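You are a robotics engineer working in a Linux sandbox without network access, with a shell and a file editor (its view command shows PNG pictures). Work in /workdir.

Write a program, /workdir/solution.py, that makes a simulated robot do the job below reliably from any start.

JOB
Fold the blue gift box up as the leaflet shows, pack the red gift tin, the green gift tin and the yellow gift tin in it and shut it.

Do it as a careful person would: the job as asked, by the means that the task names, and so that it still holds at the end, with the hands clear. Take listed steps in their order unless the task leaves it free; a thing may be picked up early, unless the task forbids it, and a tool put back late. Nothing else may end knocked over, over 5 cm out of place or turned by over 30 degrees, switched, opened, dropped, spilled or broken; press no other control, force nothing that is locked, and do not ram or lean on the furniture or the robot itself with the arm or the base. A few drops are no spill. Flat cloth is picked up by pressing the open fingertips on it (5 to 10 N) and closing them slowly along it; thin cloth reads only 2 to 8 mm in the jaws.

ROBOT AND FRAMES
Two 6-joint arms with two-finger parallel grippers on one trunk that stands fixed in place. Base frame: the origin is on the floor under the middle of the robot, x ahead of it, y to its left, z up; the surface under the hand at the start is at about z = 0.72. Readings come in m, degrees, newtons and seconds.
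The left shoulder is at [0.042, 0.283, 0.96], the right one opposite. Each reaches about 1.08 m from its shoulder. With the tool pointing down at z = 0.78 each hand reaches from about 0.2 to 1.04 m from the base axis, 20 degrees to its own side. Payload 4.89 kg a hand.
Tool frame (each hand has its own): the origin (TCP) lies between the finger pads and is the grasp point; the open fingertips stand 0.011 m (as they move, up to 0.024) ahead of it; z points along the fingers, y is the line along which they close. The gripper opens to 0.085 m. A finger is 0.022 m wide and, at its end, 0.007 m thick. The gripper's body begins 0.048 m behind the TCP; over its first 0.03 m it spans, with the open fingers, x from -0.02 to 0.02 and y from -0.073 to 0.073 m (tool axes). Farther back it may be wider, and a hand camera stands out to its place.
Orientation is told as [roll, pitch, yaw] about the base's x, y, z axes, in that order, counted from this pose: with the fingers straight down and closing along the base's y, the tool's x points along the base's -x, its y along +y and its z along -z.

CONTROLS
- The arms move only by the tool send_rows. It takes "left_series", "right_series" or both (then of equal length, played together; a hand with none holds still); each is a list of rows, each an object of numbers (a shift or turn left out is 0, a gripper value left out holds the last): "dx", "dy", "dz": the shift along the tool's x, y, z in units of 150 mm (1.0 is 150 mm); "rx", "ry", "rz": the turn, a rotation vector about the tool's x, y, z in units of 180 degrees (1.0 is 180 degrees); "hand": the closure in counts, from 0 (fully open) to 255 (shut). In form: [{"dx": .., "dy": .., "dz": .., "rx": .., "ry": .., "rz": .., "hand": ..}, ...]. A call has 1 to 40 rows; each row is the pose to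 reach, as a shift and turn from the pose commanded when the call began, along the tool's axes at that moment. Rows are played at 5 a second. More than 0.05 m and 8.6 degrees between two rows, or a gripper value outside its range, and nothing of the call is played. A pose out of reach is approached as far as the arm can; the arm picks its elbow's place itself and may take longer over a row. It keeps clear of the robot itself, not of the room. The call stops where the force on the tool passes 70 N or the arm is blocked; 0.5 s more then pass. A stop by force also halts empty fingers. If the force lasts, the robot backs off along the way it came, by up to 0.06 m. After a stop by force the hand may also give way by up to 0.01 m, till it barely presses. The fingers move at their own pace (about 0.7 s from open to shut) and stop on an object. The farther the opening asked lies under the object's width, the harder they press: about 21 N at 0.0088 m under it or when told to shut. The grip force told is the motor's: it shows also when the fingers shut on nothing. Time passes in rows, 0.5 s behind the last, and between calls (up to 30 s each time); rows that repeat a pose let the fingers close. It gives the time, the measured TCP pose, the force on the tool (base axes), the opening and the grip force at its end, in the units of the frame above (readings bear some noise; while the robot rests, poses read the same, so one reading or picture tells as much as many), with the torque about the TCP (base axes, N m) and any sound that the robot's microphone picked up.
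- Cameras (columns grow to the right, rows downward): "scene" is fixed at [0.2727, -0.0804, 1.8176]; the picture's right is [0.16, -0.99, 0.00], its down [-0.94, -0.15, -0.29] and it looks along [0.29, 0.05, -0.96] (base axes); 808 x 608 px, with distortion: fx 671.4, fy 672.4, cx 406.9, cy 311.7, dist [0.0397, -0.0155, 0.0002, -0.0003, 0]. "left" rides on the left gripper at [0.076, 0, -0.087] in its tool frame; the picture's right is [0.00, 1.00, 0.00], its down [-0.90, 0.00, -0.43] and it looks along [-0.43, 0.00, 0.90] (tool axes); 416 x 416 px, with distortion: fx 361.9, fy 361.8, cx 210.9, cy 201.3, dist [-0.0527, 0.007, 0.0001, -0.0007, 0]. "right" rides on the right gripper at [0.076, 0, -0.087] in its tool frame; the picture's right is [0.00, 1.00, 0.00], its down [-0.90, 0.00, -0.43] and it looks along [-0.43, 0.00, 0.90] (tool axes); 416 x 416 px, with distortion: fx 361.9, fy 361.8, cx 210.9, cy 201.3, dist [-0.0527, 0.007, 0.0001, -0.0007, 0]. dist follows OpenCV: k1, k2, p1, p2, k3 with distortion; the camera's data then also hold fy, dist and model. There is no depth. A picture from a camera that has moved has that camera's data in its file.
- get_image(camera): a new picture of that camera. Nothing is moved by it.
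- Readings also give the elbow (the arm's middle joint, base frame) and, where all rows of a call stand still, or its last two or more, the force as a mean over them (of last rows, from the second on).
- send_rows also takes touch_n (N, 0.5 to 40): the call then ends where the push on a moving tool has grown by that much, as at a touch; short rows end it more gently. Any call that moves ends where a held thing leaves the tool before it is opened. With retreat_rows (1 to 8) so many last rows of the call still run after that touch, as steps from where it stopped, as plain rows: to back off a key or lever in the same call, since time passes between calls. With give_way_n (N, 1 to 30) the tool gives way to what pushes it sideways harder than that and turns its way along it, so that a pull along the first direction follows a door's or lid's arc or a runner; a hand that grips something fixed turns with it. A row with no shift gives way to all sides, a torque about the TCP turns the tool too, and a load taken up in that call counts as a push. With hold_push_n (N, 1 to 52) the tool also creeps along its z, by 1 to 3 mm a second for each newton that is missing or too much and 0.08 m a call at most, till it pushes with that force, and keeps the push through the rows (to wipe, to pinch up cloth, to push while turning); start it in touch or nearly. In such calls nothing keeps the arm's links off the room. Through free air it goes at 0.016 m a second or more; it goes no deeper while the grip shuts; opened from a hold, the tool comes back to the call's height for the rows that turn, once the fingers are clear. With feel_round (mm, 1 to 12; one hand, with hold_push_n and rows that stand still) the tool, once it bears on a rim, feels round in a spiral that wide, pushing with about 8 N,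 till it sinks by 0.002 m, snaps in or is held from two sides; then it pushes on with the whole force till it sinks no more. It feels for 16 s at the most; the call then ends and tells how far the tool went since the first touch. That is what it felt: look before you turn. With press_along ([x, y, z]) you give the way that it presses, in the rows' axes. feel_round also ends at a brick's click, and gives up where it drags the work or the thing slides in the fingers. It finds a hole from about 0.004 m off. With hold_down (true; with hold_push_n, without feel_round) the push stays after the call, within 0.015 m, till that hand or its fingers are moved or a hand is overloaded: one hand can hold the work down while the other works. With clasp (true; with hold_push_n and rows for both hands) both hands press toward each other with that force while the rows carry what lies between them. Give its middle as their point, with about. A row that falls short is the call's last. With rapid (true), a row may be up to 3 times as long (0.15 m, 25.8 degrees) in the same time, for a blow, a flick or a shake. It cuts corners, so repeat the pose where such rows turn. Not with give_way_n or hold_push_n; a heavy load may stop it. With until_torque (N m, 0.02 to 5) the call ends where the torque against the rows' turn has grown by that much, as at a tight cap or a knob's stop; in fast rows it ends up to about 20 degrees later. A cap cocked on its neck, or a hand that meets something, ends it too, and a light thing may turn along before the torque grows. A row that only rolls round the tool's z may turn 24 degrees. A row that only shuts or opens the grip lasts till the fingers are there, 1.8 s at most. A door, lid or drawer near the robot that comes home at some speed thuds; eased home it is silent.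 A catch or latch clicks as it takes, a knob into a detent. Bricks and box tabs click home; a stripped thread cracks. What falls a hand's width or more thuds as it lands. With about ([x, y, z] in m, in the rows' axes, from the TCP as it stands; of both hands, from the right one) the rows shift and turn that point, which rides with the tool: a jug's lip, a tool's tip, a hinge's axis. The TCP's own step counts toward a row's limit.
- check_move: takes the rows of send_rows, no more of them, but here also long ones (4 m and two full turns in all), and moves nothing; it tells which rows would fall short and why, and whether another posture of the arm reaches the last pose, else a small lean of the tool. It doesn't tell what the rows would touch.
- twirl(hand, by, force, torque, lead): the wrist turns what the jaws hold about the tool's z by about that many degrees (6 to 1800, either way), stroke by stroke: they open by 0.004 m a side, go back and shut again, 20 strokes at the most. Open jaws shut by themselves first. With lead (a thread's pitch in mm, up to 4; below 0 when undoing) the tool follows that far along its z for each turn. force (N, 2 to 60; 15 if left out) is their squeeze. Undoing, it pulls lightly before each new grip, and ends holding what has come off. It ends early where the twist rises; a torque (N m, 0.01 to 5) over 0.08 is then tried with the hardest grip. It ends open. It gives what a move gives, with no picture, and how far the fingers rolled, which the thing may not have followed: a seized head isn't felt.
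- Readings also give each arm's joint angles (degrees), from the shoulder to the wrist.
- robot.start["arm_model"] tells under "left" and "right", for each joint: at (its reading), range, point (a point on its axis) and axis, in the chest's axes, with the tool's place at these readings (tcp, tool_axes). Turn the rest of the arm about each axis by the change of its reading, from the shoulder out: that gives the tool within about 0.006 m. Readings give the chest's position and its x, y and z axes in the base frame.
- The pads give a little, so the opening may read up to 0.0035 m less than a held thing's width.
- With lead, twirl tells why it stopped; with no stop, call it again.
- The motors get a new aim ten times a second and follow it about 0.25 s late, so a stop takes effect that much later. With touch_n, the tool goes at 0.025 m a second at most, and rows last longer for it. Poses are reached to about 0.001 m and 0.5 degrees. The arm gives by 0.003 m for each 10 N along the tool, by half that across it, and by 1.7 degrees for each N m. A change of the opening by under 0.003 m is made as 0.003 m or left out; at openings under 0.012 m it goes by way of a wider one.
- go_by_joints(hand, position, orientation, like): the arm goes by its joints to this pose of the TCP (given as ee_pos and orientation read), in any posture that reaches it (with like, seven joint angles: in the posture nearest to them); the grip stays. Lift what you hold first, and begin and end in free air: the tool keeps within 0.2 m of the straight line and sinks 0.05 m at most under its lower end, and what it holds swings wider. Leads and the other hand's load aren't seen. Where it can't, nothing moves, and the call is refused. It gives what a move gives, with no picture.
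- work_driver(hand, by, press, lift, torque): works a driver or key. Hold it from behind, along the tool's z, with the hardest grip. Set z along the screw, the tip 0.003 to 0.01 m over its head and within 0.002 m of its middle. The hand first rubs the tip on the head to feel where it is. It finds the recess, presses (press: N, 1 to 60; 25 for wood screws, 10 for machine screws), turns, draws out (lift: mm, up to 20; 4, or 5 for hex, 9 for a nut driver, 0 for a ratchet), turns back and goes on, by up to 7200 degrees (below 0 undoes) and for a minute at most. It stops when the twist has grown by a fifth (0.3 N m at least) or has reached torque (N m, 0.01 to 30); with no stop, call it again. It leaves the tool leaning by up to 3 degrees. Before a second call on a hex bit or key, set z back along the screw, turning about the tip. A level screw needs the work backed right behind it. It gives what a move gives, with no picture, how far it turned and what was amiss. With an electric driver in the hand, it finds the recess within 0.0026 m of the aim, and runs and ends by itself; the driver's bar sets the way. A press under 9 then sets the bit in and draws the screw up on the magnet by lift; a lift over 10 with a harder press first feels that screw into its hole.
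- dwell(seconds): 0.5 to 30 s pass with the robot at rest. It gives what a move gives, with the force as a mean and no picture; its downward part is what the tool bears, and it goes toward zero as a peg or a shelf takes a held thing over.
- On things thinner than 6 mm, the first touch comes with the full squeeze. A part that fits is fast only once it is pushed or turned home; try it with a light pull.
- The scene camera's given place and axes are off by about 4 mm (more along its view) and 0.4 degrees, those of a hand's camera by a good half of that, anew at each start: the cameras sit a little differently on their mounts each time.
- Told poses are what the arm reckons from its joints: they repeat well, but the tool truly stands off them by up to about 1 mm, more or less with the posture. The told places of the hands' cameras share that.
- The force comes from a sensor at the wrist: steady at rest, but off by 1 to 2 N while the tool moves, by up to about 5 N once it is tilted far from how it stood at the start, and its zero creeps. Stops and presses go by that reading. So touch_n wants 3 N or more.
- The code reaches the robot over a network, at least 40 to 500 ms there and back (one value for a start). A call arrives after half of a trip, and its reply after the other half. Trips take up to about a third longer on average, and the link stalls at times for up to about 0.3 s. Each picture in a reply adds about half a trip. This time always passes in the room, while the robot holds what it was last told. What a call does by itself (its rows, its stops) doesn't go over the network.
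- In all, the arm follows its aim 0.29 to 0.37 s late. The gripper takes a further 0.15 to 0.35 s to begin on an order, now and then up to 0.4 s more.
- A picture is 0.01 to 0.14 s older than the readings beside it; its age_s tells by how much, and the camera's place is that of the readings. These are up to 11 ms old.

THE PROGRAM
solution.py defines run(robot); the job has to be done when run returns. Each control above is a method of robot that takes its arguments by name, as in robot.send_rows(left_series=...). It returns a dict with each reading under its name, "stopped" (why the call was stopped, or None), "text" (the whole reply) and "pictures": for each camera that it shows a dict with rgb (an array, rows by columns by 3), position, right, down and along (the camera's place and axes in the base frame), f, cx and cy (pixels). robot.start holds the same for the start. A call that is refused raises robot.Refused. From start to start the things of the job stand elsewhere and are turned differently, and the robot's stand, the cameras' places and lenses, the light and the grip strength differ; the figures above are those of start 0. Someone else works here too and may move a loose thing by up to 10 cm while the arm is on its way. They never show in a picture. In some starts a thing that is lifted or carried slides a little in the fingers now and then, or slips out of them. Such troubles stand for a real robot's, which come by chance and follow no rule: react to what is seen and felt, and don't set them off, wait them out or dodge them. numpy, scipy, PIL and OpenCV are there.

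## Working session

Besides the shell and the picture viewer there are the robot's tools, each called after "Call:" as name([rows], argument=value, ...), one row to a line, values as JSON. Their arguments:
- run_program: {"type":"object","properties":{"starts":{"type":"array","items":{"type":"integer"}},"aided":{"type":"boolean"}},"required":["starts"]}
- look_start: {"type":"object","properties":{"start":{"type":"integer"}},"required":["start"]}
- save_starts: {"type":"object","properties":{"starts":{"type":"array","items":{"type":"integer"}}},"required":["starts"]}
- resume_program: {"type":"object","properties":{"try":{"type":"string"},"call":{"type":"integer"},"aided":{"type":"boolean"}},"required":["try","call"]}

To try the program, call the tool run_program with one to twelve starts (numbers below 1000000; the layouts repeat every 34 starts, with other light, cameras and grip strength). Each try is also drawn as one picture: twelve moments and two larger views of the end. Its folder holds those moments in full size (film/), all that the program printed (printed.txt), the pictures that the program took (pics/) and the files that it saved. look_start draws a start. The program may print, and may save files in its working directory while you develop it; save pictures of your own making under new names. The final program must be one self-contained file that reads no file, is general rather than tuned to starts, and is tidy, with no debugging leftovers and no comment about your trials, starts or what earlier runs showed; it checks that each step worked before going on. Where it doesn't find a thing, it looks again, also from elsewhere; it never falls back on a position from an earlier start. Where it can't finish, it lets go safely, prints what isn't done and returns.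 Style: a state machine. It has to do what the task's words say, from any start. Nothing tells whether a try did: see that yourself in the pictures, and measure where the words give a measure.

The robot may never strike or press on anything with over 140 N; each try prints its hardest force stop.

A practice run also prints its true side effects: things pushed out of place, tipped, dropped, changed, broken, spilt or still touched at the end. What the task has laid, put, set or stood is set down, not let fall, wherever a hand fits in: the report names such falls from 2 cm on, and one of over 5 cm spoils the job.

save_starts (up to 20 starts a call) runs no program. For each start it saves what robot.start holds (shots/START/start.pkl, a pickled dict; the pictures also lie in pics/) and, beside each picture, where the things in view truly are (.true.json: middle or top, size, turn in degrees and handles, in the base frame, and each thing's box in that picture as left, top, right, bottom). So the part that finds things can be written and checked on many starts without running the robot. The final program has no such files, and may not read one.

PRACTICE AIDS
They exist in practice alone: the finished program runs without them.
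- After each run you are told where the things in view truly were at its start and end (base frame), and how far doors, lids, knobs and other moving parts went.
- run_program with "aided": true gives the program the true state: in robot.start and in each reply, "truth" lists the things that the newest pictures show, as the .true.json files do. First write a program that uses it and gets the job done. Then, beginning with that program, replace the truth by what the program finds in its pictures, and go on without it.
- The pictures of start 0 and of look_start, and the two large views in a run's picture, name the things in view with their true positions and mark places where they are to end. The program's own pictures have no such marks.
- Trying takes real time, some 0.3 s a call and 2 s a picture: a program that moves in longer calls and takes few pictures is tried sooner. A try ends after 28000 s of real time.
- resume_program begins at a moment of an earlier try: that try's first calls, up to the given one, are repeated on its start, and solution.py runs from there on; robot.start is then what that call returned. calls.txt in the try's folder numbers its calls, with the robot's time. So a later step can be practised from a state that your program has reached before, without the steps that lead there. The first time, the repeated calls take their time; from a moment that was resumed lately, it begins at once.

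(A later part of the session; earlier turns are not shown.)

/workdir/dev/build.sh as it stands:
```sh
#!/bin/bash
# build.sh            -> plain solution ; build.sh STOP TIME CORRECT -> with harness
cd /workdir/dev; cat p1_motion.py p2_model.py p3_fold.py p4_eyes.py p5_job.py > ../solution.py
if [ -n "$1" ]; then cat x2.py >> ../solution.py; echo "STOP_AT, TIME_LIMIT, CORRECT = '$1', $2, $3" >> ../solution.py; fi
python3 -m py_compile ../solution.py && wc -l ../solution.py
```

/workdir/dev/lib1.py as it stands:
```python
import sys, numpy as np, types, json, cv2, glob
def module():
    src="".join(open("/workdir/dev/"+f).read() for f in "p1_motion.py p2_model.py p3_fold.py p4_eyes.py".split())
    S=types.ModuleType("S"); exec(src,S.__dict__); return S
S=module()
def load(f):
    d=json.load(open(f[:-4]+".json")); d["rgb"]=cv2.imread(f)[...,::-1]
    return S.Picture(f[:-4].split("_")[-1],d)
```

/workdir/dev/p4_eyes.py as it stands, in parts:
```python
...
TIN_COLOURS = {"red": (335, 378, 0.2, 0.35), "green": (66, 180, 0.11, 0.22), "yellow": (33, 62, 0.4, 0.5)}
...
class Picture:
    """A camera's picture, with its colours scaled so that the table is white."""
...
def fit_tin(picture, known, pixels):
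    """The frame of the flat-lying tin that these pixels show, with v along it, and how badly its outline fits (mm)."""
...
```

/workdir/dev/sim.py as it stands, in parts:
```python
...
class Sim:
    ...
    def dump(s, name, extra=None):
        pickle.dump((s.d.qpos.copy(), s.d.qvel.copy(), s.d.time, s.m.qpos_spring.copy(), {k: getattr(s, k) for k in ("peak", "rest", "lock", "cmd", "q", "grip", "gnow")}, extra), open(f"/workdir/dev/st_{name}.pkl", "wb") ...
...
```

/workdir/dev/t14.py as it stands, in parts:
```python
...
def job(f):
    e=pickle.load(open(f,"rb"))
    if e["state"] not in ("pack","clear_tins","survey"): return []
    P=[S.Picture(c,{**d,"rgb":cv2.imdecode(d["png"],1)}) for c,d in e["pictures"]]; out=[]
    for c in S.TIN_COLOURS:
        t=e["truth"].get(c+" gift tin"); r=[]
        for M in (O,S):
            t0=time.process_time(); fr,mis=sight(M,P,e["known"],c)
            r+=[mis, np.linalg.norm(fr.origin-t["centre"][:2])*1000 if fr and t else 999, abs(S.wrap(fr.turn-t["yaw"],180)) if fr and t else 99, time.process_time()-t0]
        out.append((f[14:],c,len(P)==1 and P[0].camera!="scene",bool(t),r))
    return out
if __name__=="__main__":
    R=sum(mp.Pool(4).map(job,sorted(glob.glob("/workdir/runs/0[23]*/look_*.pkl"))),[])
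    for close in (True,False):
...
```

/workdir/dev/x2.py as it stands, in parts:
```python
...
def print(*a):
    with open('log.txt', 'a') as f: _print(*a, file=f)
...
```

```bash
cd /workdir/dev; cat p5_job.py
```

```text
# ---------------------------------------------------------------- the job

FOLDING_V, PACKING_V = 22, 90           # how far the base's middle lies from the table's edge (mm)
PLACES = {"red": -45, "green": 45, "yellow": 0}                     # the u at which each tin is laid
SLOTS = {"red": (-84, -36), "green": (36, 84), "yellow": (-9, 9)}   # and between which it has to stay
SIDE_STAGES = np.array([(0, 0, 0), (34, 5, 51), (51, 40, 76), (90, 94, 85)])    # flat, creased, rolled, locked
EARS = {(side, toward): f"{HAND[side]} {wall} ear" for side in HAND for toward, wall in ((-1, "front"), (1, "back"))}
WIDEST_TURN = 54                        # how far the line between the sliding hands may be turned
NEARBY, ANYWHERE = (130, 42), (300, 180)    # how far the box is sought (mm, degrees)
MOST_VISITS = 9                         # how often a step is tried without progress before the job is given up


class Job:
    """A state machine: each state does one step, checks it and returns the state that is to follow."""

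    def __init__(self, robot):
        self.robot, self.arms = robot, Arms(robot)
        self.moves = Moves(self.arms)
        self.known = dict.fromkeys(BLANK.panels, 0.0)
        self.pictures = [Picture(camera, robot.start["pictures"][camera]) for camera in CAMERAS]
        self.tins, self.packed, self.locked = {}, [], []
        self.choices, self.way_back = [], []
        self.calibrated, self.after_slide = False, None

    def run(self):
        state, visits = self.survey, collections.Counter()
        while state:
            attempt = state, len(self.locked), len(self.packed)
            visits[attempt] += 1
            try:
                if visits[attempt] > MOST_VISITS:
                    self.back_off()
                    print("Not done:", self.left_to_do())
                    return
                following = state()
                if state == self.slide != following:
                    visits[attempt] = 0
                elif following == self.slide != state:
                    visits[attempt] -= 1
                state = following
            except (Setback, self.robot.Refused) as trouble:
                print(f"{state.__name__}: {trouble}")
                self.back_off()
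        print("Done: the box is folded, packed and shut.")

    def left_to_do(self):
        steps = ["folding the box"] * (len(self.locked) < 2)
        steps += [f"packing the {colour} tin" for colour in PLACES if colour not in self.packed]
        return ", ".join([*steps, "shutting the lid"])

    def back_off(self):
        """Draws both hands back along their fingers; a held tin goes back to where it was taken from."""
        arms = self.arms
        for side in HAND:
            try:
                arms.resume(side)
                if self.way_back and self.way_back[0] == side and self.moves.holds_tin(side):
                    self.put_back(*self.way_back)
                way = arms.like(side, opening=min(arms.opening(side) + 12, WIDEST))
                if way[2] < TABLE + CLEAR / 1000:
                    drawn = way.copy()
                    drawn[:3] -= 0.12 * tool_pose(way)[1][:, 2]
                    arms.move(side, *[way] * 4, drawn)
                    arms.move(side, arms.like(side, z=CLEAR + 20, pace=FAST))
            except (Setback, self.robot.Refused) as trouble:
                print(f"backing off: {trouble}")
        self.way_back, self.pictures = [], None

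    def put_back(self, side, tin, way):
        nearest = np.argmin([np.linalg.norm(point[:2] - self.arms.way[side][:2]) for point in way])
        floor = CARD * self.moves.in_box(tin)
        self.moves.carry(side, way[nearest::-1], tin, floor)
        self.moves.set_down(side, tin, floor)

    # ---- looking

    def look(self, pose=None, cameras=CAMERAS):
        if pose:
            with contextlib.suppress(OutOfReach):
                self.arms.go({side: [pose(side)] * 2 for side in HAND})
            for side in HAND:
                self.arms.resume(side)
        self.pictures = [Picture(camera, self.robot.get_image(camera=camera)["pictures"][camera]) for camera in cameras]
        return self.pictures

    def viewpoints(self):
        """Ever other poses from which to look for a thing."""
        return [lambda side, view=view: self.moves.overlook(side, *view)
                for view in ((330, 20, 0), (430, 60, 30), (220, 170, 0), (330, 250, 100))]

    def believe(self, known):
        self.known, self.moves.box = known, frame_of(known)

    def expect(self, angles, *choices):
        """Notes, ahead of a stroke, the angles that it should leave and those among which the next look chooses."""
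        self.known, self.choices = {**self.known, **angles}, choices

    def follow(self):
        """Looks at the box and updates its pose and its creases."""
        loose = ["lid", "flap", "left wing", "right wing"] + ["front", "back"] * (not self.locked)
        loose += [name for angles in self.choices for name in angles[0] if "ear" not in name]
        spread = {**POSE_SPREAD, **(dict.fromkeys(loose, 4) if self.calibrated else MOUNT_SPREAD)}
        poses = self.moves.watch, *self.viewpoints()
        for pose, scope, share in zip(poses, (NEARBY, ANYWHERE, ANYWHERE), (0.3, 0.28, 0.25)):
            pictures = self.look(pose)
            best = refit_box(pictures, self.known, self.moves.table, spread, self.choices, scope)
            found, in_view = support(pictures, best)
            if found > max(100, share * in_view):
                self.choices = []
                return self.believe(best)
        raise Setback("the box is not to be seen")

    def sight_tin(self, colour):
        """A tin's frame from the newest picture that shows it best; None where none shows it well."""
        fits = [fit_tin(picture, self.known, patch)
                for picture in self.pictures for patch in tin_patches(picture, colour)]
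        frame, misfit = min(fits, key=lambda fit: fit[1], default=(None, math.inf))
        return frame if frame and misfit < (4 if self.moves.in_box(frame) else 2.5) else None

    def find_tin(self, colour):
        for pose in [None] * bool(self.pictures) + self.viewpoints():
            if pose:
                self.look(pose)
            if tin := self.sight_tin(colour):
                return tin
        raise Setback(f"the {colour} tin is not to be seen")

    # ---- getting the blank ready

    def survey(self):
        """Finds the table's edge and the blank."""
        moves = self.moves
        moves.table = moves.table or find_edge(self.look(cameras=["scene"])[0], {}, Frame(0.55, 0, 0), 220)
        if not moves.table:
            self.arms.go({side: [Frame(0.5, 0, 0).side(side).at(450, 0, 330, pace=FAST)] for side in HAND})
            return self.survey
        middle = dict(zip(POSE_SPREAD, (*moves.table.world((0, 200)) * 1000, 0)))
        for pose in self.viewpoints():
            pictures = self.look(pose)
            fits = [fit_box(pictures, trial, {**POSE_SPREAD, **MOUNT_SPREAD}, (12, 9, 6, 4, 2.5, 2))
                    for trial in search_box(pictures, {**self.known, **middle}, moves.table, *ANYWHERE)]
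            best = max(fits, key=lambda trial: support(pictures, trial)[0])
            found, in_view = support(pictures, best)
            if found > max(200, 0.45 * in_view):
                self.believe(best)
                self.measure_edge(pictures)
                return self.clear_tins
        raise Setback("the blank is not to be seen")

    def measure_edge(self, pictures):
        """The table's front face can only make its edge seem nearer, so the farther sightings count."""
        table = self.moves.table
        found = [edge for picture in pictures if (edge := find_edge(picture, self.known, table, 25))]
        if found:
            v = np.percentile([table.local(edge.origin)[1] for edge in found], 70)
            self.moves.table = Frame(*table.world((0, v)), np.median([edge.turn for edge in found]))

    def slide_path(self, goal_v):
        """The frames through which the box goes to its place. It turns near the edge, and only while it slides."""
        table, box, pivot = self.moves.table, self.moves.box, self.pivot()
        (u, v), turn = table.local(box.world((0, pivot))), wrap(box.turn - table.turn)
        if self.known["back"] > 20:
            between = [(u / 2, max((v + goal_v) / 2, goal_v + 15 + 3 * abs(turn)), turn / 2)]
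        else:
            turning_v = max(goal_v + pivot + 40, 130 * (abs(turn) > 30))
            between = [(u / 2, turning_v, turn * (abs(turn) > 15)), (0, turning_v, 0)]
        corners = np.array([(u, v, turn), *between, (0, goal_v + pivot, 0)])
        frames = [Frame(*box.origin, table.turn + turn)]
        for first, last in zip(corners, corners[1:]):
            steps = math.ceil(np.abs((last - first) / (30, 30, 7)).max())
            for u, v, turn in np.linspace(first, last, steps + 1)[1:]:
                at_pivot = Frame(*table.world((u, v)), table.turn + turn)
                frames.append(Frame(*at_pivot.world((0, -pivot)), at_pivot.turn))
        return frames

    def pivot(self):
        """The v of the point about which the box is turned."""
        return 45 if self.known["back"] < 20 else 3

    def room_for_tins(self):
        """Points on the table, and for each how far a tin there would stay from the box's way and the hands' work."""
        grid = np.stack(np.meshgrid(np.arange(-650, 651.0, 5), np.arange(0, 501.0, 5)), -1)
        points = self.moves.table.world(grid)
        taken = (abs(grid[..., 0]) < 225) & (grid[..., 1] < 330)
        for frame in self.slide_path(FOLDING_V):
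            taken |= BLANK.label_at(frame.local(points)) >= 0
        return points, 5 * cv2.distanceTransform(np.uint8(~taken), cv2.DIST_L2, 5) - 70

    def parking_place(self, colour, points, room):
        """The nearest place on bare table that is clear of the box's way and of the other tins."""
        tin = self.tins[colour]
        bare = np.any([picture.from_above(self.known, picture.bare, points, 0) > 0.5 for picture in self.pictures], 0)
        for other in self.tins.values():
            bare |= np.linalg.norm(points - other.origin, axis=-1) < 0.085
        bare |= BLANK.label_at(self.moves.box.local(points)) >= 0
        bare = cv2.morphologyEx(np.uint8(bare), cv2.MORPH_CLOSE, np.ones((3, 3)))
        margin = 5 * cv2.distanceTransform(np.pad(bare, 1), cv2.DIST_L2, 5)[1:-1, 1:-1]
        apart = np.min([np.linalg.norm(points - other.origin, axis=-1)
                        for other in self.tins.values() if other is not tin], 0)
        u, v = np.moveaxis(self.moves.table.local(points), -1, 0)
        lack = [20 - room, 75 - margin, 140 - 1000 * apart, v - 320, abs(u) - 500]
        cost = 1000 * np.linalg.norm(points - tin.origin, axis=-1) + 20 * np.maximum(lack, 0).sum(0)
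        cost[u * self.moves.table.local(tin.origin)[0] < 0] = np.inf
        return Frame(*points.reshape(-1, 2)[cost.argmin()], tin.turn)

    def clear_tins(self):
        """Moves one tin at a time out of the blank's way."""
        self.tins = {colour: self.find_tin(colour) for colour in PLACES if colour not in self.packed}
        points, room = self.room_for_tins()
        for colour, tin in self.tins.items():
            if room.flat[np.linalg.norm(points - tin.origin, axis=-1).argmin()] < 0:
                place = self.parking_place(colour, points, room)
                side, tin = self.pick(colour)
                place.turn = tin.turn
                self.lay(side, tin, [self.moves.over_tin(spot, CARRY, pace=25) for spot in (tin, place)], place)
                self.look(self.viewpoints()[0])
                return self.clear_tins
        self.after_slide = FOLDING_V, self.calibrate
        return self.slide

    def in_place(self, goal_v, slack=5):
        table, box = self.moves.table, self.moves.box
        u, v = table.local(box.origin)
        return abs(u) < 5 * slack and abs(v - goal_v) < slack and abs(wrap(box.turn - table.turn)) < slack / 2

    def slide(self):
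        """Slides the box to its place at the table's edge."""
        goal_v, following = self.after_slide
        if not self.pictures:
            self.follow()
        frames, pivot = self.slide_path(goal_v), self.pivot()
        turn = frames[0].turn - self.moves.table.turn
        skew = 90 * round(turn / 90)
        frames = [frame for frame in frames if abs(frame.turn - self.moves.table.turn - skew) <= WIDEST_TURN]
        pressed = [Frame(*frame.world((0, pivot)), frame.turn - skew) for frame in frames]
        on_table = [(self.moves.table.local(frame.origin)[1] - 12) / (abs(sin(frame.turn)) + 0.01) for frame in pressed]
        self.moves.slide(pressed, max(50, min(140 if pivot > 20 else 55, *on_table)))
        self.believe({**self.known, **dict(zip(POSE_SPREAD, (*frames[-1].origin * 1000, frames[-1].turn)))})
        self.follow()
        return following if self.in_place(goal_v) else self.slide

    def ready(self, goal_v, state, slack=7):
        """Whether the box lies where a state needs it; if not, the slide that mends it leads back to that state."""
        if not self.pictures:
            self.follow()
        self.after_slide = goal_v, state
        return self.in_place(goal_v, slack)

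    def calibrate(self):
        """Fits the cameras' mounts to views of the flat blank from three sides."""
        pictures = self.pictures or self.look(self.moves.watch)
        for u, v, spin in ((210, 80, 85), (160, 190, 160)):
            pictures = pictures + self.look(lambda side: self.moves.box.side(side).at(u, v, 240, spin, pace=FAST),
                                            HAND.values())
        self.believe(fit_box(pictures, self.known, {**POSE_SPREAD, **MOUNT_SPREAD}, (5, 3, 2, 2)))
        self.measure_edge(pictures[3:])
        self.calibrated = True
        self.follow()
        return self.raise_back

    # ---- folding

    def raise_back(self):
        if not self.ready(FOLDING_V, self.raise_back):
            return self.slide
        if self.known["back"] < 25:
            self.expect({"back": 36}, span("back", 0, 70))
            self.moves.raise_back()
            self.follow()
            return self.raise_back
        return self.fold_back

    def fold_back(self):
        if not self.ready(FOLDING_V, self.fold_back):
            return self.slide
        raised = self.known["back"]
        self.expect({"back": 78}, span("back", 0, 88), span("lid", -12, 20),
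                    *[span(f"{name} wing", -20, 100) for name in HAND.values()])
        self.moves.fold_back(raised)
        self.follow()
        return self.fold_front if self.known["back"] > 68 else self.raise_back

    def fold_front(self):
        if not self.ready(FOLDING_V, self.fold_front):
            return self.slide
        self.expect({"front": 81, EARS[LEFT, -1]: -33, EARS[RIGHT, -1]: -33}, span("front", 0, 100))
        self.moves.fold_front()
        self.follow()
        return self.fold_ears if self.known["front"] > 64 else self.fold_front

    def fold_ears(self):
        if not self.ready(FOLDING_V, self.fold_ears):
            return self.slide
        due = [ear for ear, name in EARS.items() if self.known[name] < 55]
        if not due:
            return self.fold_side
        self.expect({EARS[ear]: 77 for ear in due}, span("back", 56, 96), *[span(EARS[ear], -48, 112) for ear in due])
        for side in sorted({side for side, _ in due}):
            self.moves.hold(-side)
            for toward in (-1, 1):
                if (side, toward) in due:
                    self.moves.fold_ear(side, toward, self.known["back" if toward > 0 else "front"])
            self.arms.move(side, self.moves.watch(side))
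            self.moves.let_go(-side)
        self.follow()
        return self.fold_ears

    def fold_side(self):
        """Rolls one double wall over its ears till its tabs click."""
        moves, side = self.moves, LEFT if self.locked else RIGHT
        parts = [f"{HAND[side]} {part}" for part in ("outer", "top", "inner")]
        if not self.pictures:
            self.follow()
        outer, top, inner = (self.known[part] for part in parts)
        if outer > 82 and top + inner > 160:
            self.locked.append(side)
            self.expect({**dict(zip(parts, SIDE_STAGES[-1])), EARS[side, -1]: 90, EARS[side, 1]: 90, "front": 88})
            self.follow()
            return self.pack if len(self.locked) == 2 else self.fold_side
        if not self.ready(FOLDING_V, self.fold_side, 5):
            return self.slide
        stages = np.transpose([np.interp(sweep(0, 3, 0.125), range(4), column) for column in SIDE_STAGES.T])
        self.expect({}, [dict(zip(parts, stage)) for stage in stages], span("back", 60, 96))
        moves.hold(-side)
        if top + inner < 40:
            moves.crease_side(side)
        moves.raise_side(side)
        if not self.locked:
            self.arms.move(-side, self.arms.like(-side, z=100))
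            moves.press_ears(-side)
        moves.roll_side(side)
        self.arms.move(-side, self.arms.like(-side, z=100))
        moves.drag(side, PACKING_V - 6 - moves.table.local(moves.box.origin)[1])
        self.known.update(zip(POSE_SPREAD, moves.box.origin * 1000))
        moves.hold(-side)
        if moves.lock_side(side):
            self.expect({**dict(zip(parts, SIDE_STAGES[-1])), "front": 88, "back": 89}, *self.choices)
        moves.leave_wall(side)
        moves.let_go(-side)
        self.follow()
        return self.fold_side

    # ---- packing

    def pick(self, colour):
        """Takes a tin with the hand on its side, after a last look from close by."""
        tin = self.tins[colour]
        side = RIGHT if self.moves.table.local(tin.origin)[0] > 0 else LEFT
        self.arms.move(side, self.moves.over_tin(tin, 230, 74, FAST))
        for height in (110, 130, 180, 240):
            self.arms.move(side, *[self.moves.over_tin(tin, height, 74, FAST)] * 2)
            self.look(cameras=[HAND[side]])
            if seen := self.sight_tin(colour):
                aimed, tin = tin, Frame(*seen.origin, tin.turn + wrap(seen.turn - tin.turn, 180))
                if np.linalg.norm(tin.origin - aimed.origin) < 0.015:
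                    self.moves.take_tin(side, tin)
                    return side, tin
        raise Setback(f"the {colour} tin is no longer where it was")

    def lay(self, side, tin, way, place, floor=0.0):
        self.way_back = [side, tin, way]
        self.moves.carry(side, way, place, floor)
        self.moves.set_down(side, place, floor)
        self.way_back = []

    def in_slot(self, colour, tin):
        u, v = self.moves.box.local(tin.origin)
        square = abs(wrap(tin.turn - self.moves.box.turn, 180)) < 9
        return square and SLOTS[colour][0] < u < SLOTS[colour][1] and -5 < v < 14

    def pack(self):
        """Lays the next tin in the box, or lays it anew if it is not in its slot; the last goes between the others."""
        moves, colour = self.moves, list(PLACES)[len(self.packed)]
        ready = self.ready(PACKING_V, self.pack, 12)
        tin = self.tins[colour] = self.find_tin(colour)
        if not (ready or self.packed or moves.in_box(tin)):         # only the empty box can be slid
            return self.slide
        if self.in_slot(colour, tin):
            self.packed.append(colour)
            return self.fold_wings if len(self.packed) == len(PLACES) else self.pack
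        if len(self.packed) == 2 and not moves.in_box(tin):
            moves.spread(RIGHT)
            self.arms.move(RIGHT, moves.watch(RIGHT))
        side, tin = self.pick(colour)
        place = Frame(*moves.box.world((PLACES[colour], 4)), moves.box.turn)
        self.lay(side, tin, moves.way_to_box(side, tin, place), place, CARD)
        self.follow()
        return self.pack

    # ---- shutting

    def lid_angle(self):
        """How far the lid stands from shut."""
        return 180 - self.known["back"] - self.known["lid"]

    def fold_wings(self):
        if not self.pictures:
            self.follow()
        due = {side: f"{name} wing" for side, name in HAND.items() if self.known[f"{name} wing"] < 80}
        if not due:
            return self.fold_flap
        self.expect(dict.fromkeys(due.values(), 88), span("lid", -20, 20),
                    *[span(wing, -20, 120) for wing in due.values()])
        for side in due:
            self.moves.pinch_lid(-side, self.lid_angle())
            self.moves.fold_wing(side, self.lid_angle())
            self.arms.move(side, self.moves.watch(side))
            self.moves.release_lid(-side)
        self.follow()
        return self.fold_wings

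    def fold_flap(self):
        if not self.pictures:
            self.follow()
        if self.known["flap"] > 58:
            return self.shut
        lid, flap = self.lid_angle(), self.known["flap"]
        self.expect({"lid": -35, "flap": 74}, span("lid", -70, 20), span("flap", 0, 110))
        self.moves.pinch_lid(RIGHT, lid, flap)
        self.moves.fold_flap(lid, flap)
        self.follow()
        return self.fold_flap

    def lid_down(self, least):
        """Whether the lid has come down by that angle and stays there, as it does only with its flap tucked in."""
        lid = lid_by_print(self.look(self.moves.watch), self.known)
        if lid and lid > least:
            return True
        if lid:
            self.expect({"lid": lid}, span("flap", 0, 110))
        self.follow()
        return False

    def shut(self):
        if not self.pictures:
            self.follow()
        lid = self.lid_angle()
        if self.known["flap"] < 35 and lid > 20:
            return self.fold_flap
        self.expect({"lid": 90, "flap": 89, "back": 90}, span("lid", -40, 92), span("flap", 0, 110))
        self.moves.shut_lid(lid)
        return self.press_lid if self.lid_down(78) else self.shut

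    def press_lid(self):
        if not self.pictures:
            self.follow()
        self.moves.press_lid()
        return None if self.lid_down(87) else self.shut


def run(robot):
    Job(robot).run()
```

```bash
cd /workdir/dev; cat > t15.py <<'EOF'
from lib1 import *
import pickle, multiprocessing as mp, time, collections, math
def patches(picture, colour):
    def hued(first, last, saturation):
        return np.uint8(((picture.hue - first) % 360 < last - first) & (picture.saturation > saturation)
                        & (picture.saturation * picture.value > 0.04))
    first, last, faint, strong = S.TIN_COLOURS[colour]
    for k,least in enumerate((faint, faint / 2)):
        own = hued(first, last, least)
        if colour == "yellow":
            own = cv2.morphologyEx(own, cv2.MORPH_OPEN, np.ones((3, 3)))
        labels = cv2.connectedComponents(cv2.morphologyEx(own, cv2.MORPH_CLOSE, np.ones((5, 5))))[1]
        for label, count in collections.Counter(labels[hued(first, last, strong) * labels > 0]).most_common(3):
            patch = np.uint8(labels == label)
            rim = 1 + 2 * round(math.sqrt(patch.sum()) / 28 + 0.3)
            if count > 40 and patch.sum() > 120:
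                hull=cv2.contourArea(cv2.convexHull(cv2.findNonZero(patch)))
                yield k,count/hull,patch.sum()/hull,np.argwhere(patch | cv2.dilate(patch, np.ones((rim, rim))) & hued(-25, 185, 0.2))[:, ::-1]
def job(f):
    e=pickle.load(open(f,"rb"))
    if e["state"] not in ("pack","clear_tins","survey"): return []
    P=[S.Picture(c,{**d,"rgb":cv2.imdecode(d["png"],1)}) for c,d in e["pictures"]]; out=[]
    for c in S.TIN_COLOURS:
        t=e["truth"].get(c+" gift tin")
        for p in P:
            for k,core,fill,px in patches(p,c):
                fr,mis=S.fit_tin(p,e["known"],px)
                out.append((f[14:],c,p.camera,k,core,fill,mis,np.linalg.norm(fr.origin-t["centre"][:2])*1000 if t else 999))
    return out
if __name__=="__main__":
    R=sum(mp.Pool(4).map(job,sorted(glob.glob("/workdir/runs/0[23]*/look_*.pkl"))),[])
    pickle.dump(R,open("/tmp/t15.pkl","wb"))
    for c in S.TIN_COLOURS:
        A=np.array([r[3:] for r in R if r[1]==c and r[6]<2.5 and r[7]<15])
        print(c,len(A),"core",np.percentile(A[:,1],[0,1,5,50]).round(2),"fill",np.percentile(A[:,2],[0,1,5,50]).round(2))
    for r in R:
        if r[6]<4 and r[7]>40: print(r[:4],np.round(r[4:],2))
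EOF
time python3 t15.py
```

```text
red 570 core [0.51 0.55 0.72 0.8 ] fill [0.76 0.8  0.86 0.94]
green 539 core [0.08 0.1  0.37 0.68] fill [0.74 0.81 0.83 0.93]
yellow 497 core [0.17 0.19 0.52 0.79] fill [0.64 0.7  0.85 0.95]
('028_start70/look_002.pkl', 'yellow', 'right', 1) [1.0000e-02 1.1000e-01 1.7600e+00 7.0961e+02]
('034_start115/look_023.pkl', 'yellow', 'right', 1) [1.0000e-02 1.1000e-01 2.1700e+00 6.6455e+02]
('034_start115/look_025.pkl', 'yellow', 'right', 1) [1.0000e-02 1.1000e-01 2.1300e+00 6.2578e+02]
('034_start116/look_024.pkl', 'yellow', 'right', 1) [0.0000e+00 1.1000e-01 3.4400e+00 7.4225e+02]
real	0m53.273s
user	1m44.364s
sys	0m1.059s
```

```bash
cd /workdir/dev; python3 - <<'EOF'
s=open("p4_eyes.py").read()
old="""            if count > 40 and patch.sum() > 120:
"""
new="""            enclosed = cv2.contourArea(cv2.convexHull(cv2.findNonZero(patch)))
            if count > 40 and patch.sum() > max(120, 0.4 * enclosed):       # another tin's gold rim is only a ring
"""
assert s.count(old)==1
open("p4_eyes.py","w").write(s.replace(old,new))
EOF
python3 t14.py; ./build.sh; python3 lint.py; cp ../solution.py old/solution_072.py; mkdir -p old/v72; cp p?_*.py old/v72/; ls /workdir/runs | tail -14
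```

```text
close old 97 / 381 mis [0.39 1.41] pos [1.  2.4 2.9] turn [0.3 1.2 2.1] cpu 0.2
close new 97 / 381 mis [0.37 1.41] pos [1.  2.4 2.9] turn [0.3 1.2 2.1] cpu 0.4
wide old 414 / 450 mis [0.53 0.91] pos [ 2.2 10.8 17.4] turn [0.4 1.3 2.9] cpu 0.2
wide new 414 / 450 mis [0.53 0.91] pos [ 2.1 10.8 17.4] turn [0.4 1.3 2.9] cpu 0.4
('027_start36/look_000.pkl', 'yellow', False, True) [ 1.  15.8  0.7  0.   1.  15.8  0.7  0.1]
('027_start58/look_000.pkl', 'green', False, True) [ 0.5 17.4  0.1  0.   0.5 17.4  0.1  0.1]
('027_start58/look_001.pkl', 'green', False, True) [ 0.5 17.2  0.   0.1  0.5 17.2  0.   0.1]
('027_start58/look_001.pkl', 'yellow', False, True) [ 0.5 16.1  0.3  0.1  0.5 16.1  0.3  0.1]
('028_start80/look_001.pkl', 'green', False, True) [ 0.9 16.1  0.3  0.   0.9 16.1  0.3  0.1]
('034_start119/look_000.pkl', 'red', False, True) [ 0.6 16.8  1.   0.   0.5 16.8  0.3  0.1]
('034_start119/look_000.pkl', 'green', False, True) [ 0.6 17.   0.3  0.   0.6 17.   0.3  0.1]
('034_start119/look_000.pkl', 'yellow', False, True) [ 0.6 16.1  0.3  0.   0.6 16.1  0.3  0.1]
('034_start119/look_001.pkl', 'red', False, True) [ 0.6 16.7  1.1  0.1  0.5 16.8  0.3  0.1]
('034_start119/look_001.pkl', 'green', False, True) [ 0.9 16.9  0.4  0.1  0.9 16.9  0.4  0.1]
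1448 ../solution.py
[]
069_start364
070_start364
071_start375
071_start378
071_start382
071_start384
071_start385
071_start389
071_start393
071_start395
071_start398
071_start401
071_start403
071_start407
```

Call:
run_program(starts=[403])

```text
start 403: the program ran to its end; ended at 707 s after 237 calls; force stops 1, the hardest at 70 N; side effects: none; picture: runs/072_start403/film.png
truly, at the start (base frame, m): blue gift box middle [0.702, -0.072, 0.721], turned -46.0 degrees; red gift tin middle [0.583, -0.351, 0.731], turned -33.0 degrees; blue gift box inside top [0.705, -0.07, 0.722], turned -46.0 degrees; green gift tin middle [0.845, -0.399, 0.731], turned -68.0 degrees; yellow gift tin middle [0.632, 0.306, 0.731], turned 13.0 degrees; blue gift box left inner wall middle [0.565, 0.071, 0.721], turned to 0.0 degrees (shut 90.0, open 0.0); blue gift box left wall top middle [0.584, 0.051, 0.721], turned to 0.0 degrees (shut 90.0, open 0.0); blue gift box left outer wall middle [0.604, 0.03, 0.721], turned to 0.0 degrees (shut 90.0, open 0.0); blue gift box left back ear middle [0.669, 0.093, 0.721], turned to 0.0 degrees (shut 90.0, open 0.0); blue gift box left front ear middle [0.538, -0.032, 0.721], turned to -0.0 degrees (shut 90.0, open 0.0); blue gift box left lid wing middle [0.749, 0.148, 0.721], turned to 0.0 degrees (shut 90.0, open 0.0); blue gift box right front ear middle [0.735, -0.238, 0.721], turned to -0.0 degrees (shut 90.0, open 0.0); blue gift box back wall middle [0.769, -0.009, 0.721], turned to -0.0 degrees (shut 90.0, open 0.0); blue gift box front wall middle [0.636, -0.136, 0.721], turned to 0.0 degrees (shut 90.0, open 0.0); blue gift box lid middle [0.834, 0.054, 0.721], turned to 0.0 degrees (shut 90.0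, open 0.0); blue gift box right inner wall middle [0.839, -0.216, 0.721], turned to 0.0 degrees (shut 90.0, open 0.0)
truly, at the end (base frame, m): blue gift box left wall top middle [0.602, 0.112, 0.773], turned to 93.6 degrees (shut 90.0, open 0.0); blue gift box right wall top middle [0.598, -0.115, 0.773], turned to 93.1 degrees (shut 90.0, open 0.0); blue gift box right front ear middle [0.561, -0.115, 0.746], turned to 89.6 degrees (shut 90.0, open 0.0); blue gift box left lid wing middle [0.599, 0.106, 0.751], turned to 88.8 degrees (shut 90.0, open 0.0); blue gift box right lid wing middle [0.595, -0.109, 0.751], turned to 88.8 degrees (shut 90.0, open 0.0); blue gift box left outer wall middle [0.602, 0.115, 0.747], turned to 89.5 degrees (shut 90.0, open 0.0); blue gift box right outer wall middle [0.598, -0.118, 0.747], turned to 89.5 degrees (shut 90.0, open 0.0); blue gift box left inner wall middle [0.602, 0.109, 0.747], turned to 85.6 degrees (shut 90.0, open 0.0); blue gift box right inner wall middle [0.598, -0.112, 0.747], turned to 86.1 degrees (shut 90.0, open 0.0); blue gift box lid middle [0.6, -0.001, 0.771], turned to 90.6 degrees (shut 90.0, open 0.0); blue gift box front wall middle [0.534, 0.0, 0.747], turned to 89.2 degrees (shut 90.0, open 0.0); blue gift box tuck flap middle [0.536, -0.001, 0.746], turned to 88.9 degrees (shut 90.0, open 0.0); blue gift box back wall middle [0.665, -0.002, 0.747], turned to 91.2 degrees (shut 90.0, open 0.0)
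truly, parts that move: blue gift box left inner wall turns from 90 (shut) to 0 (open) degrees: 0 at the start, 0 to 135.8 on the way, 85.6 at the end; blue gift box left wall top turns from 90 (shut) to 0 (open) degrees: 0 at the start, 0 to 94.9 on the way, 93.6 at the end; blue gift box left outer wall turns from 90 (shut) to 0 (open) degrees: 0 at the start, 0 to 90.6 on the way, 89.5 at the end; blue gift box left back ear turns from 90 (shut) to 0 (open) degrees: 0 at the start, -22.6 to 145.3 on the way, 89.6 at the end; blue gift box left front ear turns from 90 (shut) to 0 (open) degrees: -0 at the start, -72.1 to 147.2 on the way, 89.6 at the end; blue gift box left lid wing turns from 90 (shut) to 0 (open) degrees: 0 at the start, -0.5 to 165.7 on the way, 88.8 at the end; blue gift box right front ear turns from 90 (shut) to 0 (open) degrees: -0 at the start, -72.1 to 147.8 on the way, 89.6 at the end; blue gift box back wall turns from 90 (shut) to 0 (open) degrees: -0 at the start, -1 to 153.3 on the way, 91.2 at the end
slide: a move was stopped: stopped in row 24 (right hand): the force on the tool passed its limit at 70 N (the readings are from after the stop); the commanded pose is now the measured one
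Done: the box is folded, packed and shut.
```

```bash
cd /workdir/runs/072_start403; ls; cut -c1-260 calls.txt | head -70; cat printed.txt; cat /workdir/dev/chk.py
```

```text
calls.txt
film
film.png
pics
printed.txt
solution.py
1 0.2 s get_image
2 3.0 s send_rows
3 3.2 s get_image
4 3.7 s get_image
5 4.1 s get_image
6 20.6 s send_rows
7 26.0 s send_rows
8 29.5 s send_rows
9 29.8 s get_image
10 30.2 s get_image
11 30.6 s get_image
12 35.0 s send_rows
13 35.3 s get_image
14 35.7 s get_image
15 39.0 s send_rows
16 39.3 s get_image
17 39.7 s get_image
18 45.3 s send_rows
19 45.6 s get_image
20 46.0 s get_image
21 46.4 s get_image
22 52.6 s send_rows
23 58.0 s send_rows
24 59.7 s send_rows
25 62.6 s send_rows
26 67.1 s send_rows
27 75.4 s send_rows
28 77.0 s send_rows
29 82.0 s send_rows
30 83.3 s send_rows
31 83.8 s get_image
32 84.2 s get_image
33 84.6 s get_image
34 92.6 s send_rows
35 101.5 s send_rows
36 105.7 s send_rows
37 108.0 s send_rows
38 114.9 s send_rows
39 119.7 s send_rows
40 121.0 s send_rows
41 121.3 s get_image
42 121.7 s get_image
43 122.1 s get_image
44 134.8 s send_rows
45 138.3 s send_rows
46 138.6 s get_image
47 139.0 s get_image
48 139.4 s get_image
49 144.0 s send_rows
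50 152.9 s send_rows
51 160.4 s send_rows
52 168.8 s send_rows
53 172.1 s send_rows
54 173.4 s send_rows
55 173.7 s get_image
56 174.1 s get_image
57 174.5 s get_image
58 180.8 s send_rows
59 188.1 s send_rows
60 191.4 s send_rows
61 199.5 s send_rows
62 203.5 s send_rows
63 205.4 s send_rows
64 209.9 s send_rows
65 215.0 s send_rows
66 222.4 s send_rows
67 225.5 s send_rows
68 233.6 s send_rows
69 237.6 s send_rows
70 239.5 s send_rows
slide: a move was stopped: stopped in row 24 (right hand): the force on the tool passed its limit at 70 N (the readings are from after the stop); the commanded pose is now the measured one
Done: the box is folded, packed and shut.
import sys,glob,cv2,numpy as np
ims=[]
for d in sorted(glob.glob(f"/workdir/runs/{sys.argv[1]}_start*")):
    P=sorted(glob.glob(d+"/pics/*_right.png"))
    a,b=(cv2.resize(cv2.imread(f),(290,290),interpolation=cv2.INTER_AREA) for f in (P[-3],P[-1]))
    ims.append(cv2.putText(np.hstack([a,b]),d.split("start")[1],(5,22),0,0.8,(0,255,255),2))
ims+=[ims[0]*0]*(-len(ims)%3)
cv2.imwrite("../v/a.png",np.vstack([np.hstack(ims[i:i+3]) for i in range(0,len(ims),3)]))
```

View /workdir/runs/072_start403/film.png

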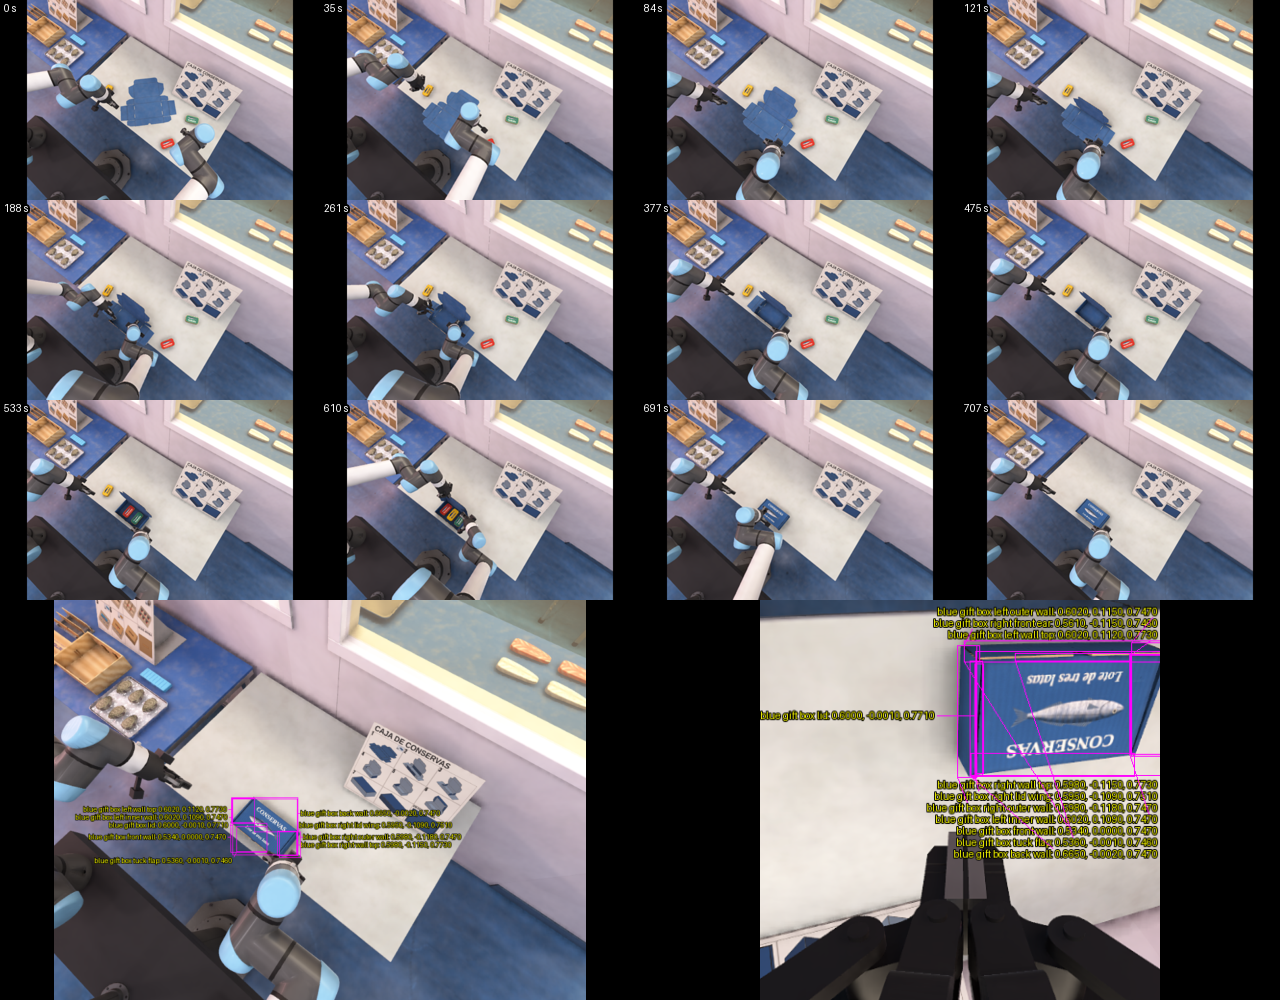

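```bash
cd /workdir/dev; cat p1_motion.py; cat probe.py; cat pv.py
```

```text
"""Folds the blue gift box from its flat blank, packs the three tins in it and shuts it.

The blank is slid to the table's near edge, where a finger gets under its panels. A hinged model of the blank is
fitted to the cameras' pictures after every step; it aims the next stroke and tells whether the last one worked.
"""
import collections
import contextlib
import itertools
import math
import re

import cv2
import numpy as np
from scipy import optimize, spatial
from scipy.spatial.transform import Rotation

TABLE = 0.72
HAND = {-1: "left", 1: "right"}
LEFT, RIGHT = -1, 1
DOWN = np.diag([-1.0, 1.0, -1.0])
FAST, STEADY, SLOW = 45, 15, 6          # mm for each row
WIDEST = 85


class Setback(Exception):
    """A step did not go as planned."""


class OutOfReach(Setback):
    """A hand fell short of its pose."""


def sin(degrees):
    return math.sin(math.radians(degrees))


def cos(degrees):
    return math.cos(math.radians(degrees))


def wrap(degrees, period=360.0):
    return (degrees + period / 2) % period - period / 2


def turn_matrix(degrees):
    return np.array([[cos(degrees), -sin(degrees)], [sin(degrees), cos(degrees)]])


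def sweep(first, last, step=8.0):
    """Evenly spaced values from first to last."""
    return np.linspace(first, last, max(2, math.ceil(abs(last - first) / step) + 1))


# ---------------------------------------------------------------- moving the hands
# A waypoint is [x, y, z of the fingertips' middle (m), spin, lean to +x, lean to +y (degrees),
# opening (mm), pace (mm a row)]. At spin 0 the hand's camera is on the robot's side.

def tip_ahead(opening):
    """How far the fingertips stand ahead of the TCP (m)."""
    return (math.sqrt(57.5 ** 2 - (opening / 2 - 5.7) ** 2) - 33.0) / 1000


def turn_of(spin, lean_x, lean_y):
    return Rotation.from_rotvec([-lean_y, lean_x, 0.0], degrees=True) * Rotation.from_euler("z", spin, degrees=True)


def spin_and_lean(turn, near):
    """Splits a rotation into the spin next to near and the lean."""
    up = turn.apply([0.0, 0.0, 1.0])
    lean = up[:2] / max(np.hypot(*up[:2]), 1e-9) * math.degrees(math.acos(min(1.0, up[2])))
    spin = (turn_of(0.0, *lean).inv() * turn).as_rotvec(degrees=True)[2]
    return near + wrap(spin - near), *lean


def tool_pose(way):
    axes = turn_of(*way[3:6]).as_matrix() @ DOWN
    return way[:3] - axes[:, 2] * tip_ahead(way[6]), axes


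def raised(way, dz, pace):
    """A waypoint that many mm higher, with another pace."""
    return np.array([*way[:2], way[2] + dz / 1000, *way[3:7], pace])


class Frame:
    """A level frame on the table, in mm: u to the right, v away from the robot at turn 0."""

    def __init__(self, x, y, turn, mirror=1):
        self.origin, self.turn, self.mirror = np.array([x, y], float), turn, mirror
        self.axes = turn_matrix(turn) @ np.array([[0.0, 1.0], [-mirror, 0.0]])

    def side(self, side):
        """The same frame with u toward that side's hand."""
        return Frame(*self.origin, self.turn, side)

    def world(self, points):
        points = np.asarray(points, float) / 1000
        flat = self.origin + points[..., :2] @ self.axes.T
        return flat if points.shape[-1] == 2 else np.concatenate([flat, TABLE + points[..., 2:]], -1)

    def local(self, xy):
        return (np.asarray(xy)[..., :2] - self.origin) @ self.axes * 1000

    def at(self, u, v, z, spin=0.0, lean=(0.0, 0.0), opening=0.0, pace=STEADY):
        return np.array([*self.world([u, v, z]), self.turn + self.mirror * spin,
                         *self.axes @ lean, opening, pace])

    def swung(self, way, point, axis, degrees):
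        """A waypoint turned about a line of this frame."""
        centre = self.world(point)
        turn = Rotation.from_rotvec((self.world(np.add(point, axis)) - centre) * 1000 * self.mirror * degrees,
                                    degrees=True)
        return np.array([*centre + turn.apply(way[:3] - centre),
                         *spin_and_lean(turn * turn_of(*way[3:6]), way[3]), *way[6:]])


class Arms:
    """Plays waypoint paths as rows and keeps track of the commanded poses."""

    def __init__(self, robot):
        self.robot, self.reply = robot, robot.start
        self.way = {side: self.measured(side) for side in HAND}
        self.clicks = 0

    def reading(self, side, name):
        return np.array(self.reply[f"{HAND[side]}_{name}"], float)

    def opening(self, side):
        return float(self.reading(side, "width")) * 1000

    def measured(self, side, opening=None):
        """The measured pose as a waypoint."""
        turn = Rotation.from_euler("xyz", self.reading(side, "orientation"), degrees=True)
        joints = self.reading(side, "joint angles")
        opening = min(self.opening(side), WIDEST) if opening is None else opening
        return np.array([*self.reading(side, "ee_pos") - turn.apply([0.0, 0.0, tip_ahead(opening)]),
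                         *spin_and_lean(turn, side * (joints[0] - joints[6])), opening, FAST])

    def resume(self, side):
        """Takes a hand's pose anew from the readings if it has come to differ from the commanded one."""
        way = self.measured(side, self.way[side][6])
        if np.linalg.norm(way[:3] - self.way[side][:3]) > 0.003 and np.linalg.norm(self.reading(side, "force")) < 6:
            self.way[side] = way

    def like(self, side, dz=0.0, z=None, opening=None, pace=STEADY):
        """The present waypoint with another height (mm) or opening."""
        way = raised(self.way[side], dz, pace)
        way[2] = way[2] if z is None else TABLE + z / 1000
        way[6] = way[6] if opening is None else opening
        return way

    @staticmethod
    def rows_between(first, last):
        (p0, r0), (p1, r1) = tool_pose(first), tool_pose(last)
        turn = np.linalg.norm([last[3] - first[3], np.hypot(*(last[4:6] - first[4:6]))])
        turn = max(turn, math.degrees(Rotation.from_matrix(r0.T @ r1).magnitude()))
        return max(1, math.ceil(np.linalg.norm(p1 - p0) * 1000 / last[7] - 0.01), math.ceil(turn / 7.8))

    def go(self, paths, carrying=False, **options):
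        """Plays {side: [waypoints]} together. A hand that only lost touch with the card goes on."""
        tracks = {side: [] for side in paths}
        now = {side: self.way[side] for side in paths}
        for index in range(max(map(len, paths.values()))):
            goal = {side: path[min(index, len(path) - 1)] for side, path in paths.items()}
            count = max(self.rows_between(now[side], goal[side]) for side in paths)
            for side in paths:
                tracks[side] += list(np.linspace(now[side], goal[side], count + 1)[1:])
            now = goal
        for first in range(0, max(map(len, tracks.values())), 40):
            part = {side: track[first:first + 40] for side, track in tracks.items()}
            series = {f"{HAND[side]}_series": self.as_rows(side, track) for side, track in part.items()}
            self.reply = self.robot.send_rows(**series, **options)
            self.clicks += "click" in self.reply["text"]
            short = re.search(r"out of reach.*?row (\d+).*?short by ([\d.]+) m", self.reply["text"])
            stopped = self.reply["stopped"] or short and short[0]
            if not stopped:
                self.way.update({side: track[-1] for side, track in part.items()})
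                continue
            row = re.search(r"row (\d+)", stopped)
            row = first + (int(row[1]) - 1 if row else 0)
            if self.reply["stopped"]:
                rest = {side: tracks[side][row:] if side in tracks else [self.way[side]] for side in HAND}
                self.way = {side: self.measured(side, rest[side][0][6]) for side in HAND}
                if "left the tool" in stopped and not carrying:
                    return self.go(rest, **options)
            else:
                self.way.update({side: self.measured(side, track[row][6]) for side, track in tracks.items()})
                if float(short[2]) < 0.012:
                    return self.go({side: track[row + 1:] for side, track in tracks.items()}, carrying, **options)
                raise OutOfReach(stopped)
            raise Setback(f"a move was stopped: {stopped}")

    def move(self, side, *ways, **options):
        return self.go({side: ways}, **options)

    def as_rows(self, side, track):
        origin, axes = tool_pose(self.way[side])
        rows = []
        for way in track:
            position, turned = tool_pose(way)
            shift = axes.T @ (position - origin) / 0.15
            turn = Rotation.from_matrix(axes.T @ turned).as_rotvec() / math.pi
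            row = dict(zip(("dx", "dy", "dz", "rx", "ry", "rz"), map(float, [*shift, *turn])))
            rows.append({**row, "hand": float(np.clip(255 * (1 - way[6] / WIDEST), 0, 255))})
        return rows
import cv2, numpy as np
def run(robot):
    s=robot.start
    for h in ("left","right"):
        print(h,*[np.round(s[f"{h}_{k}"],4).tolist() for k in ("ee_pos","orientation","force","width","grip_force")])
    print("stopped:",s["stopped"], [l for l in s["text"].splitlines() if "sound" in l or "click" in l or "thud" in l])
    ims=[]
    for c in ("scene","left","right"):
        r=robot.get_image(camera=c)
        im=r["pictures"][c]["rgb"][...,::-1]
        ims.append(im[190:606,200:616] if c=="scene" else im)
    cv2.imwrite("probe.png",np.hstack(ims))
import cv2,glob,sys,numpy as np
fs=sorted(glob.glob('/workdir/runs/*/probe.png'))[-int(sys.argv[1]):];print(fs)
cv2.imwrite('/workdir/v/a.png',np.vstack([cv2.imread(f) for f in fs]))
```

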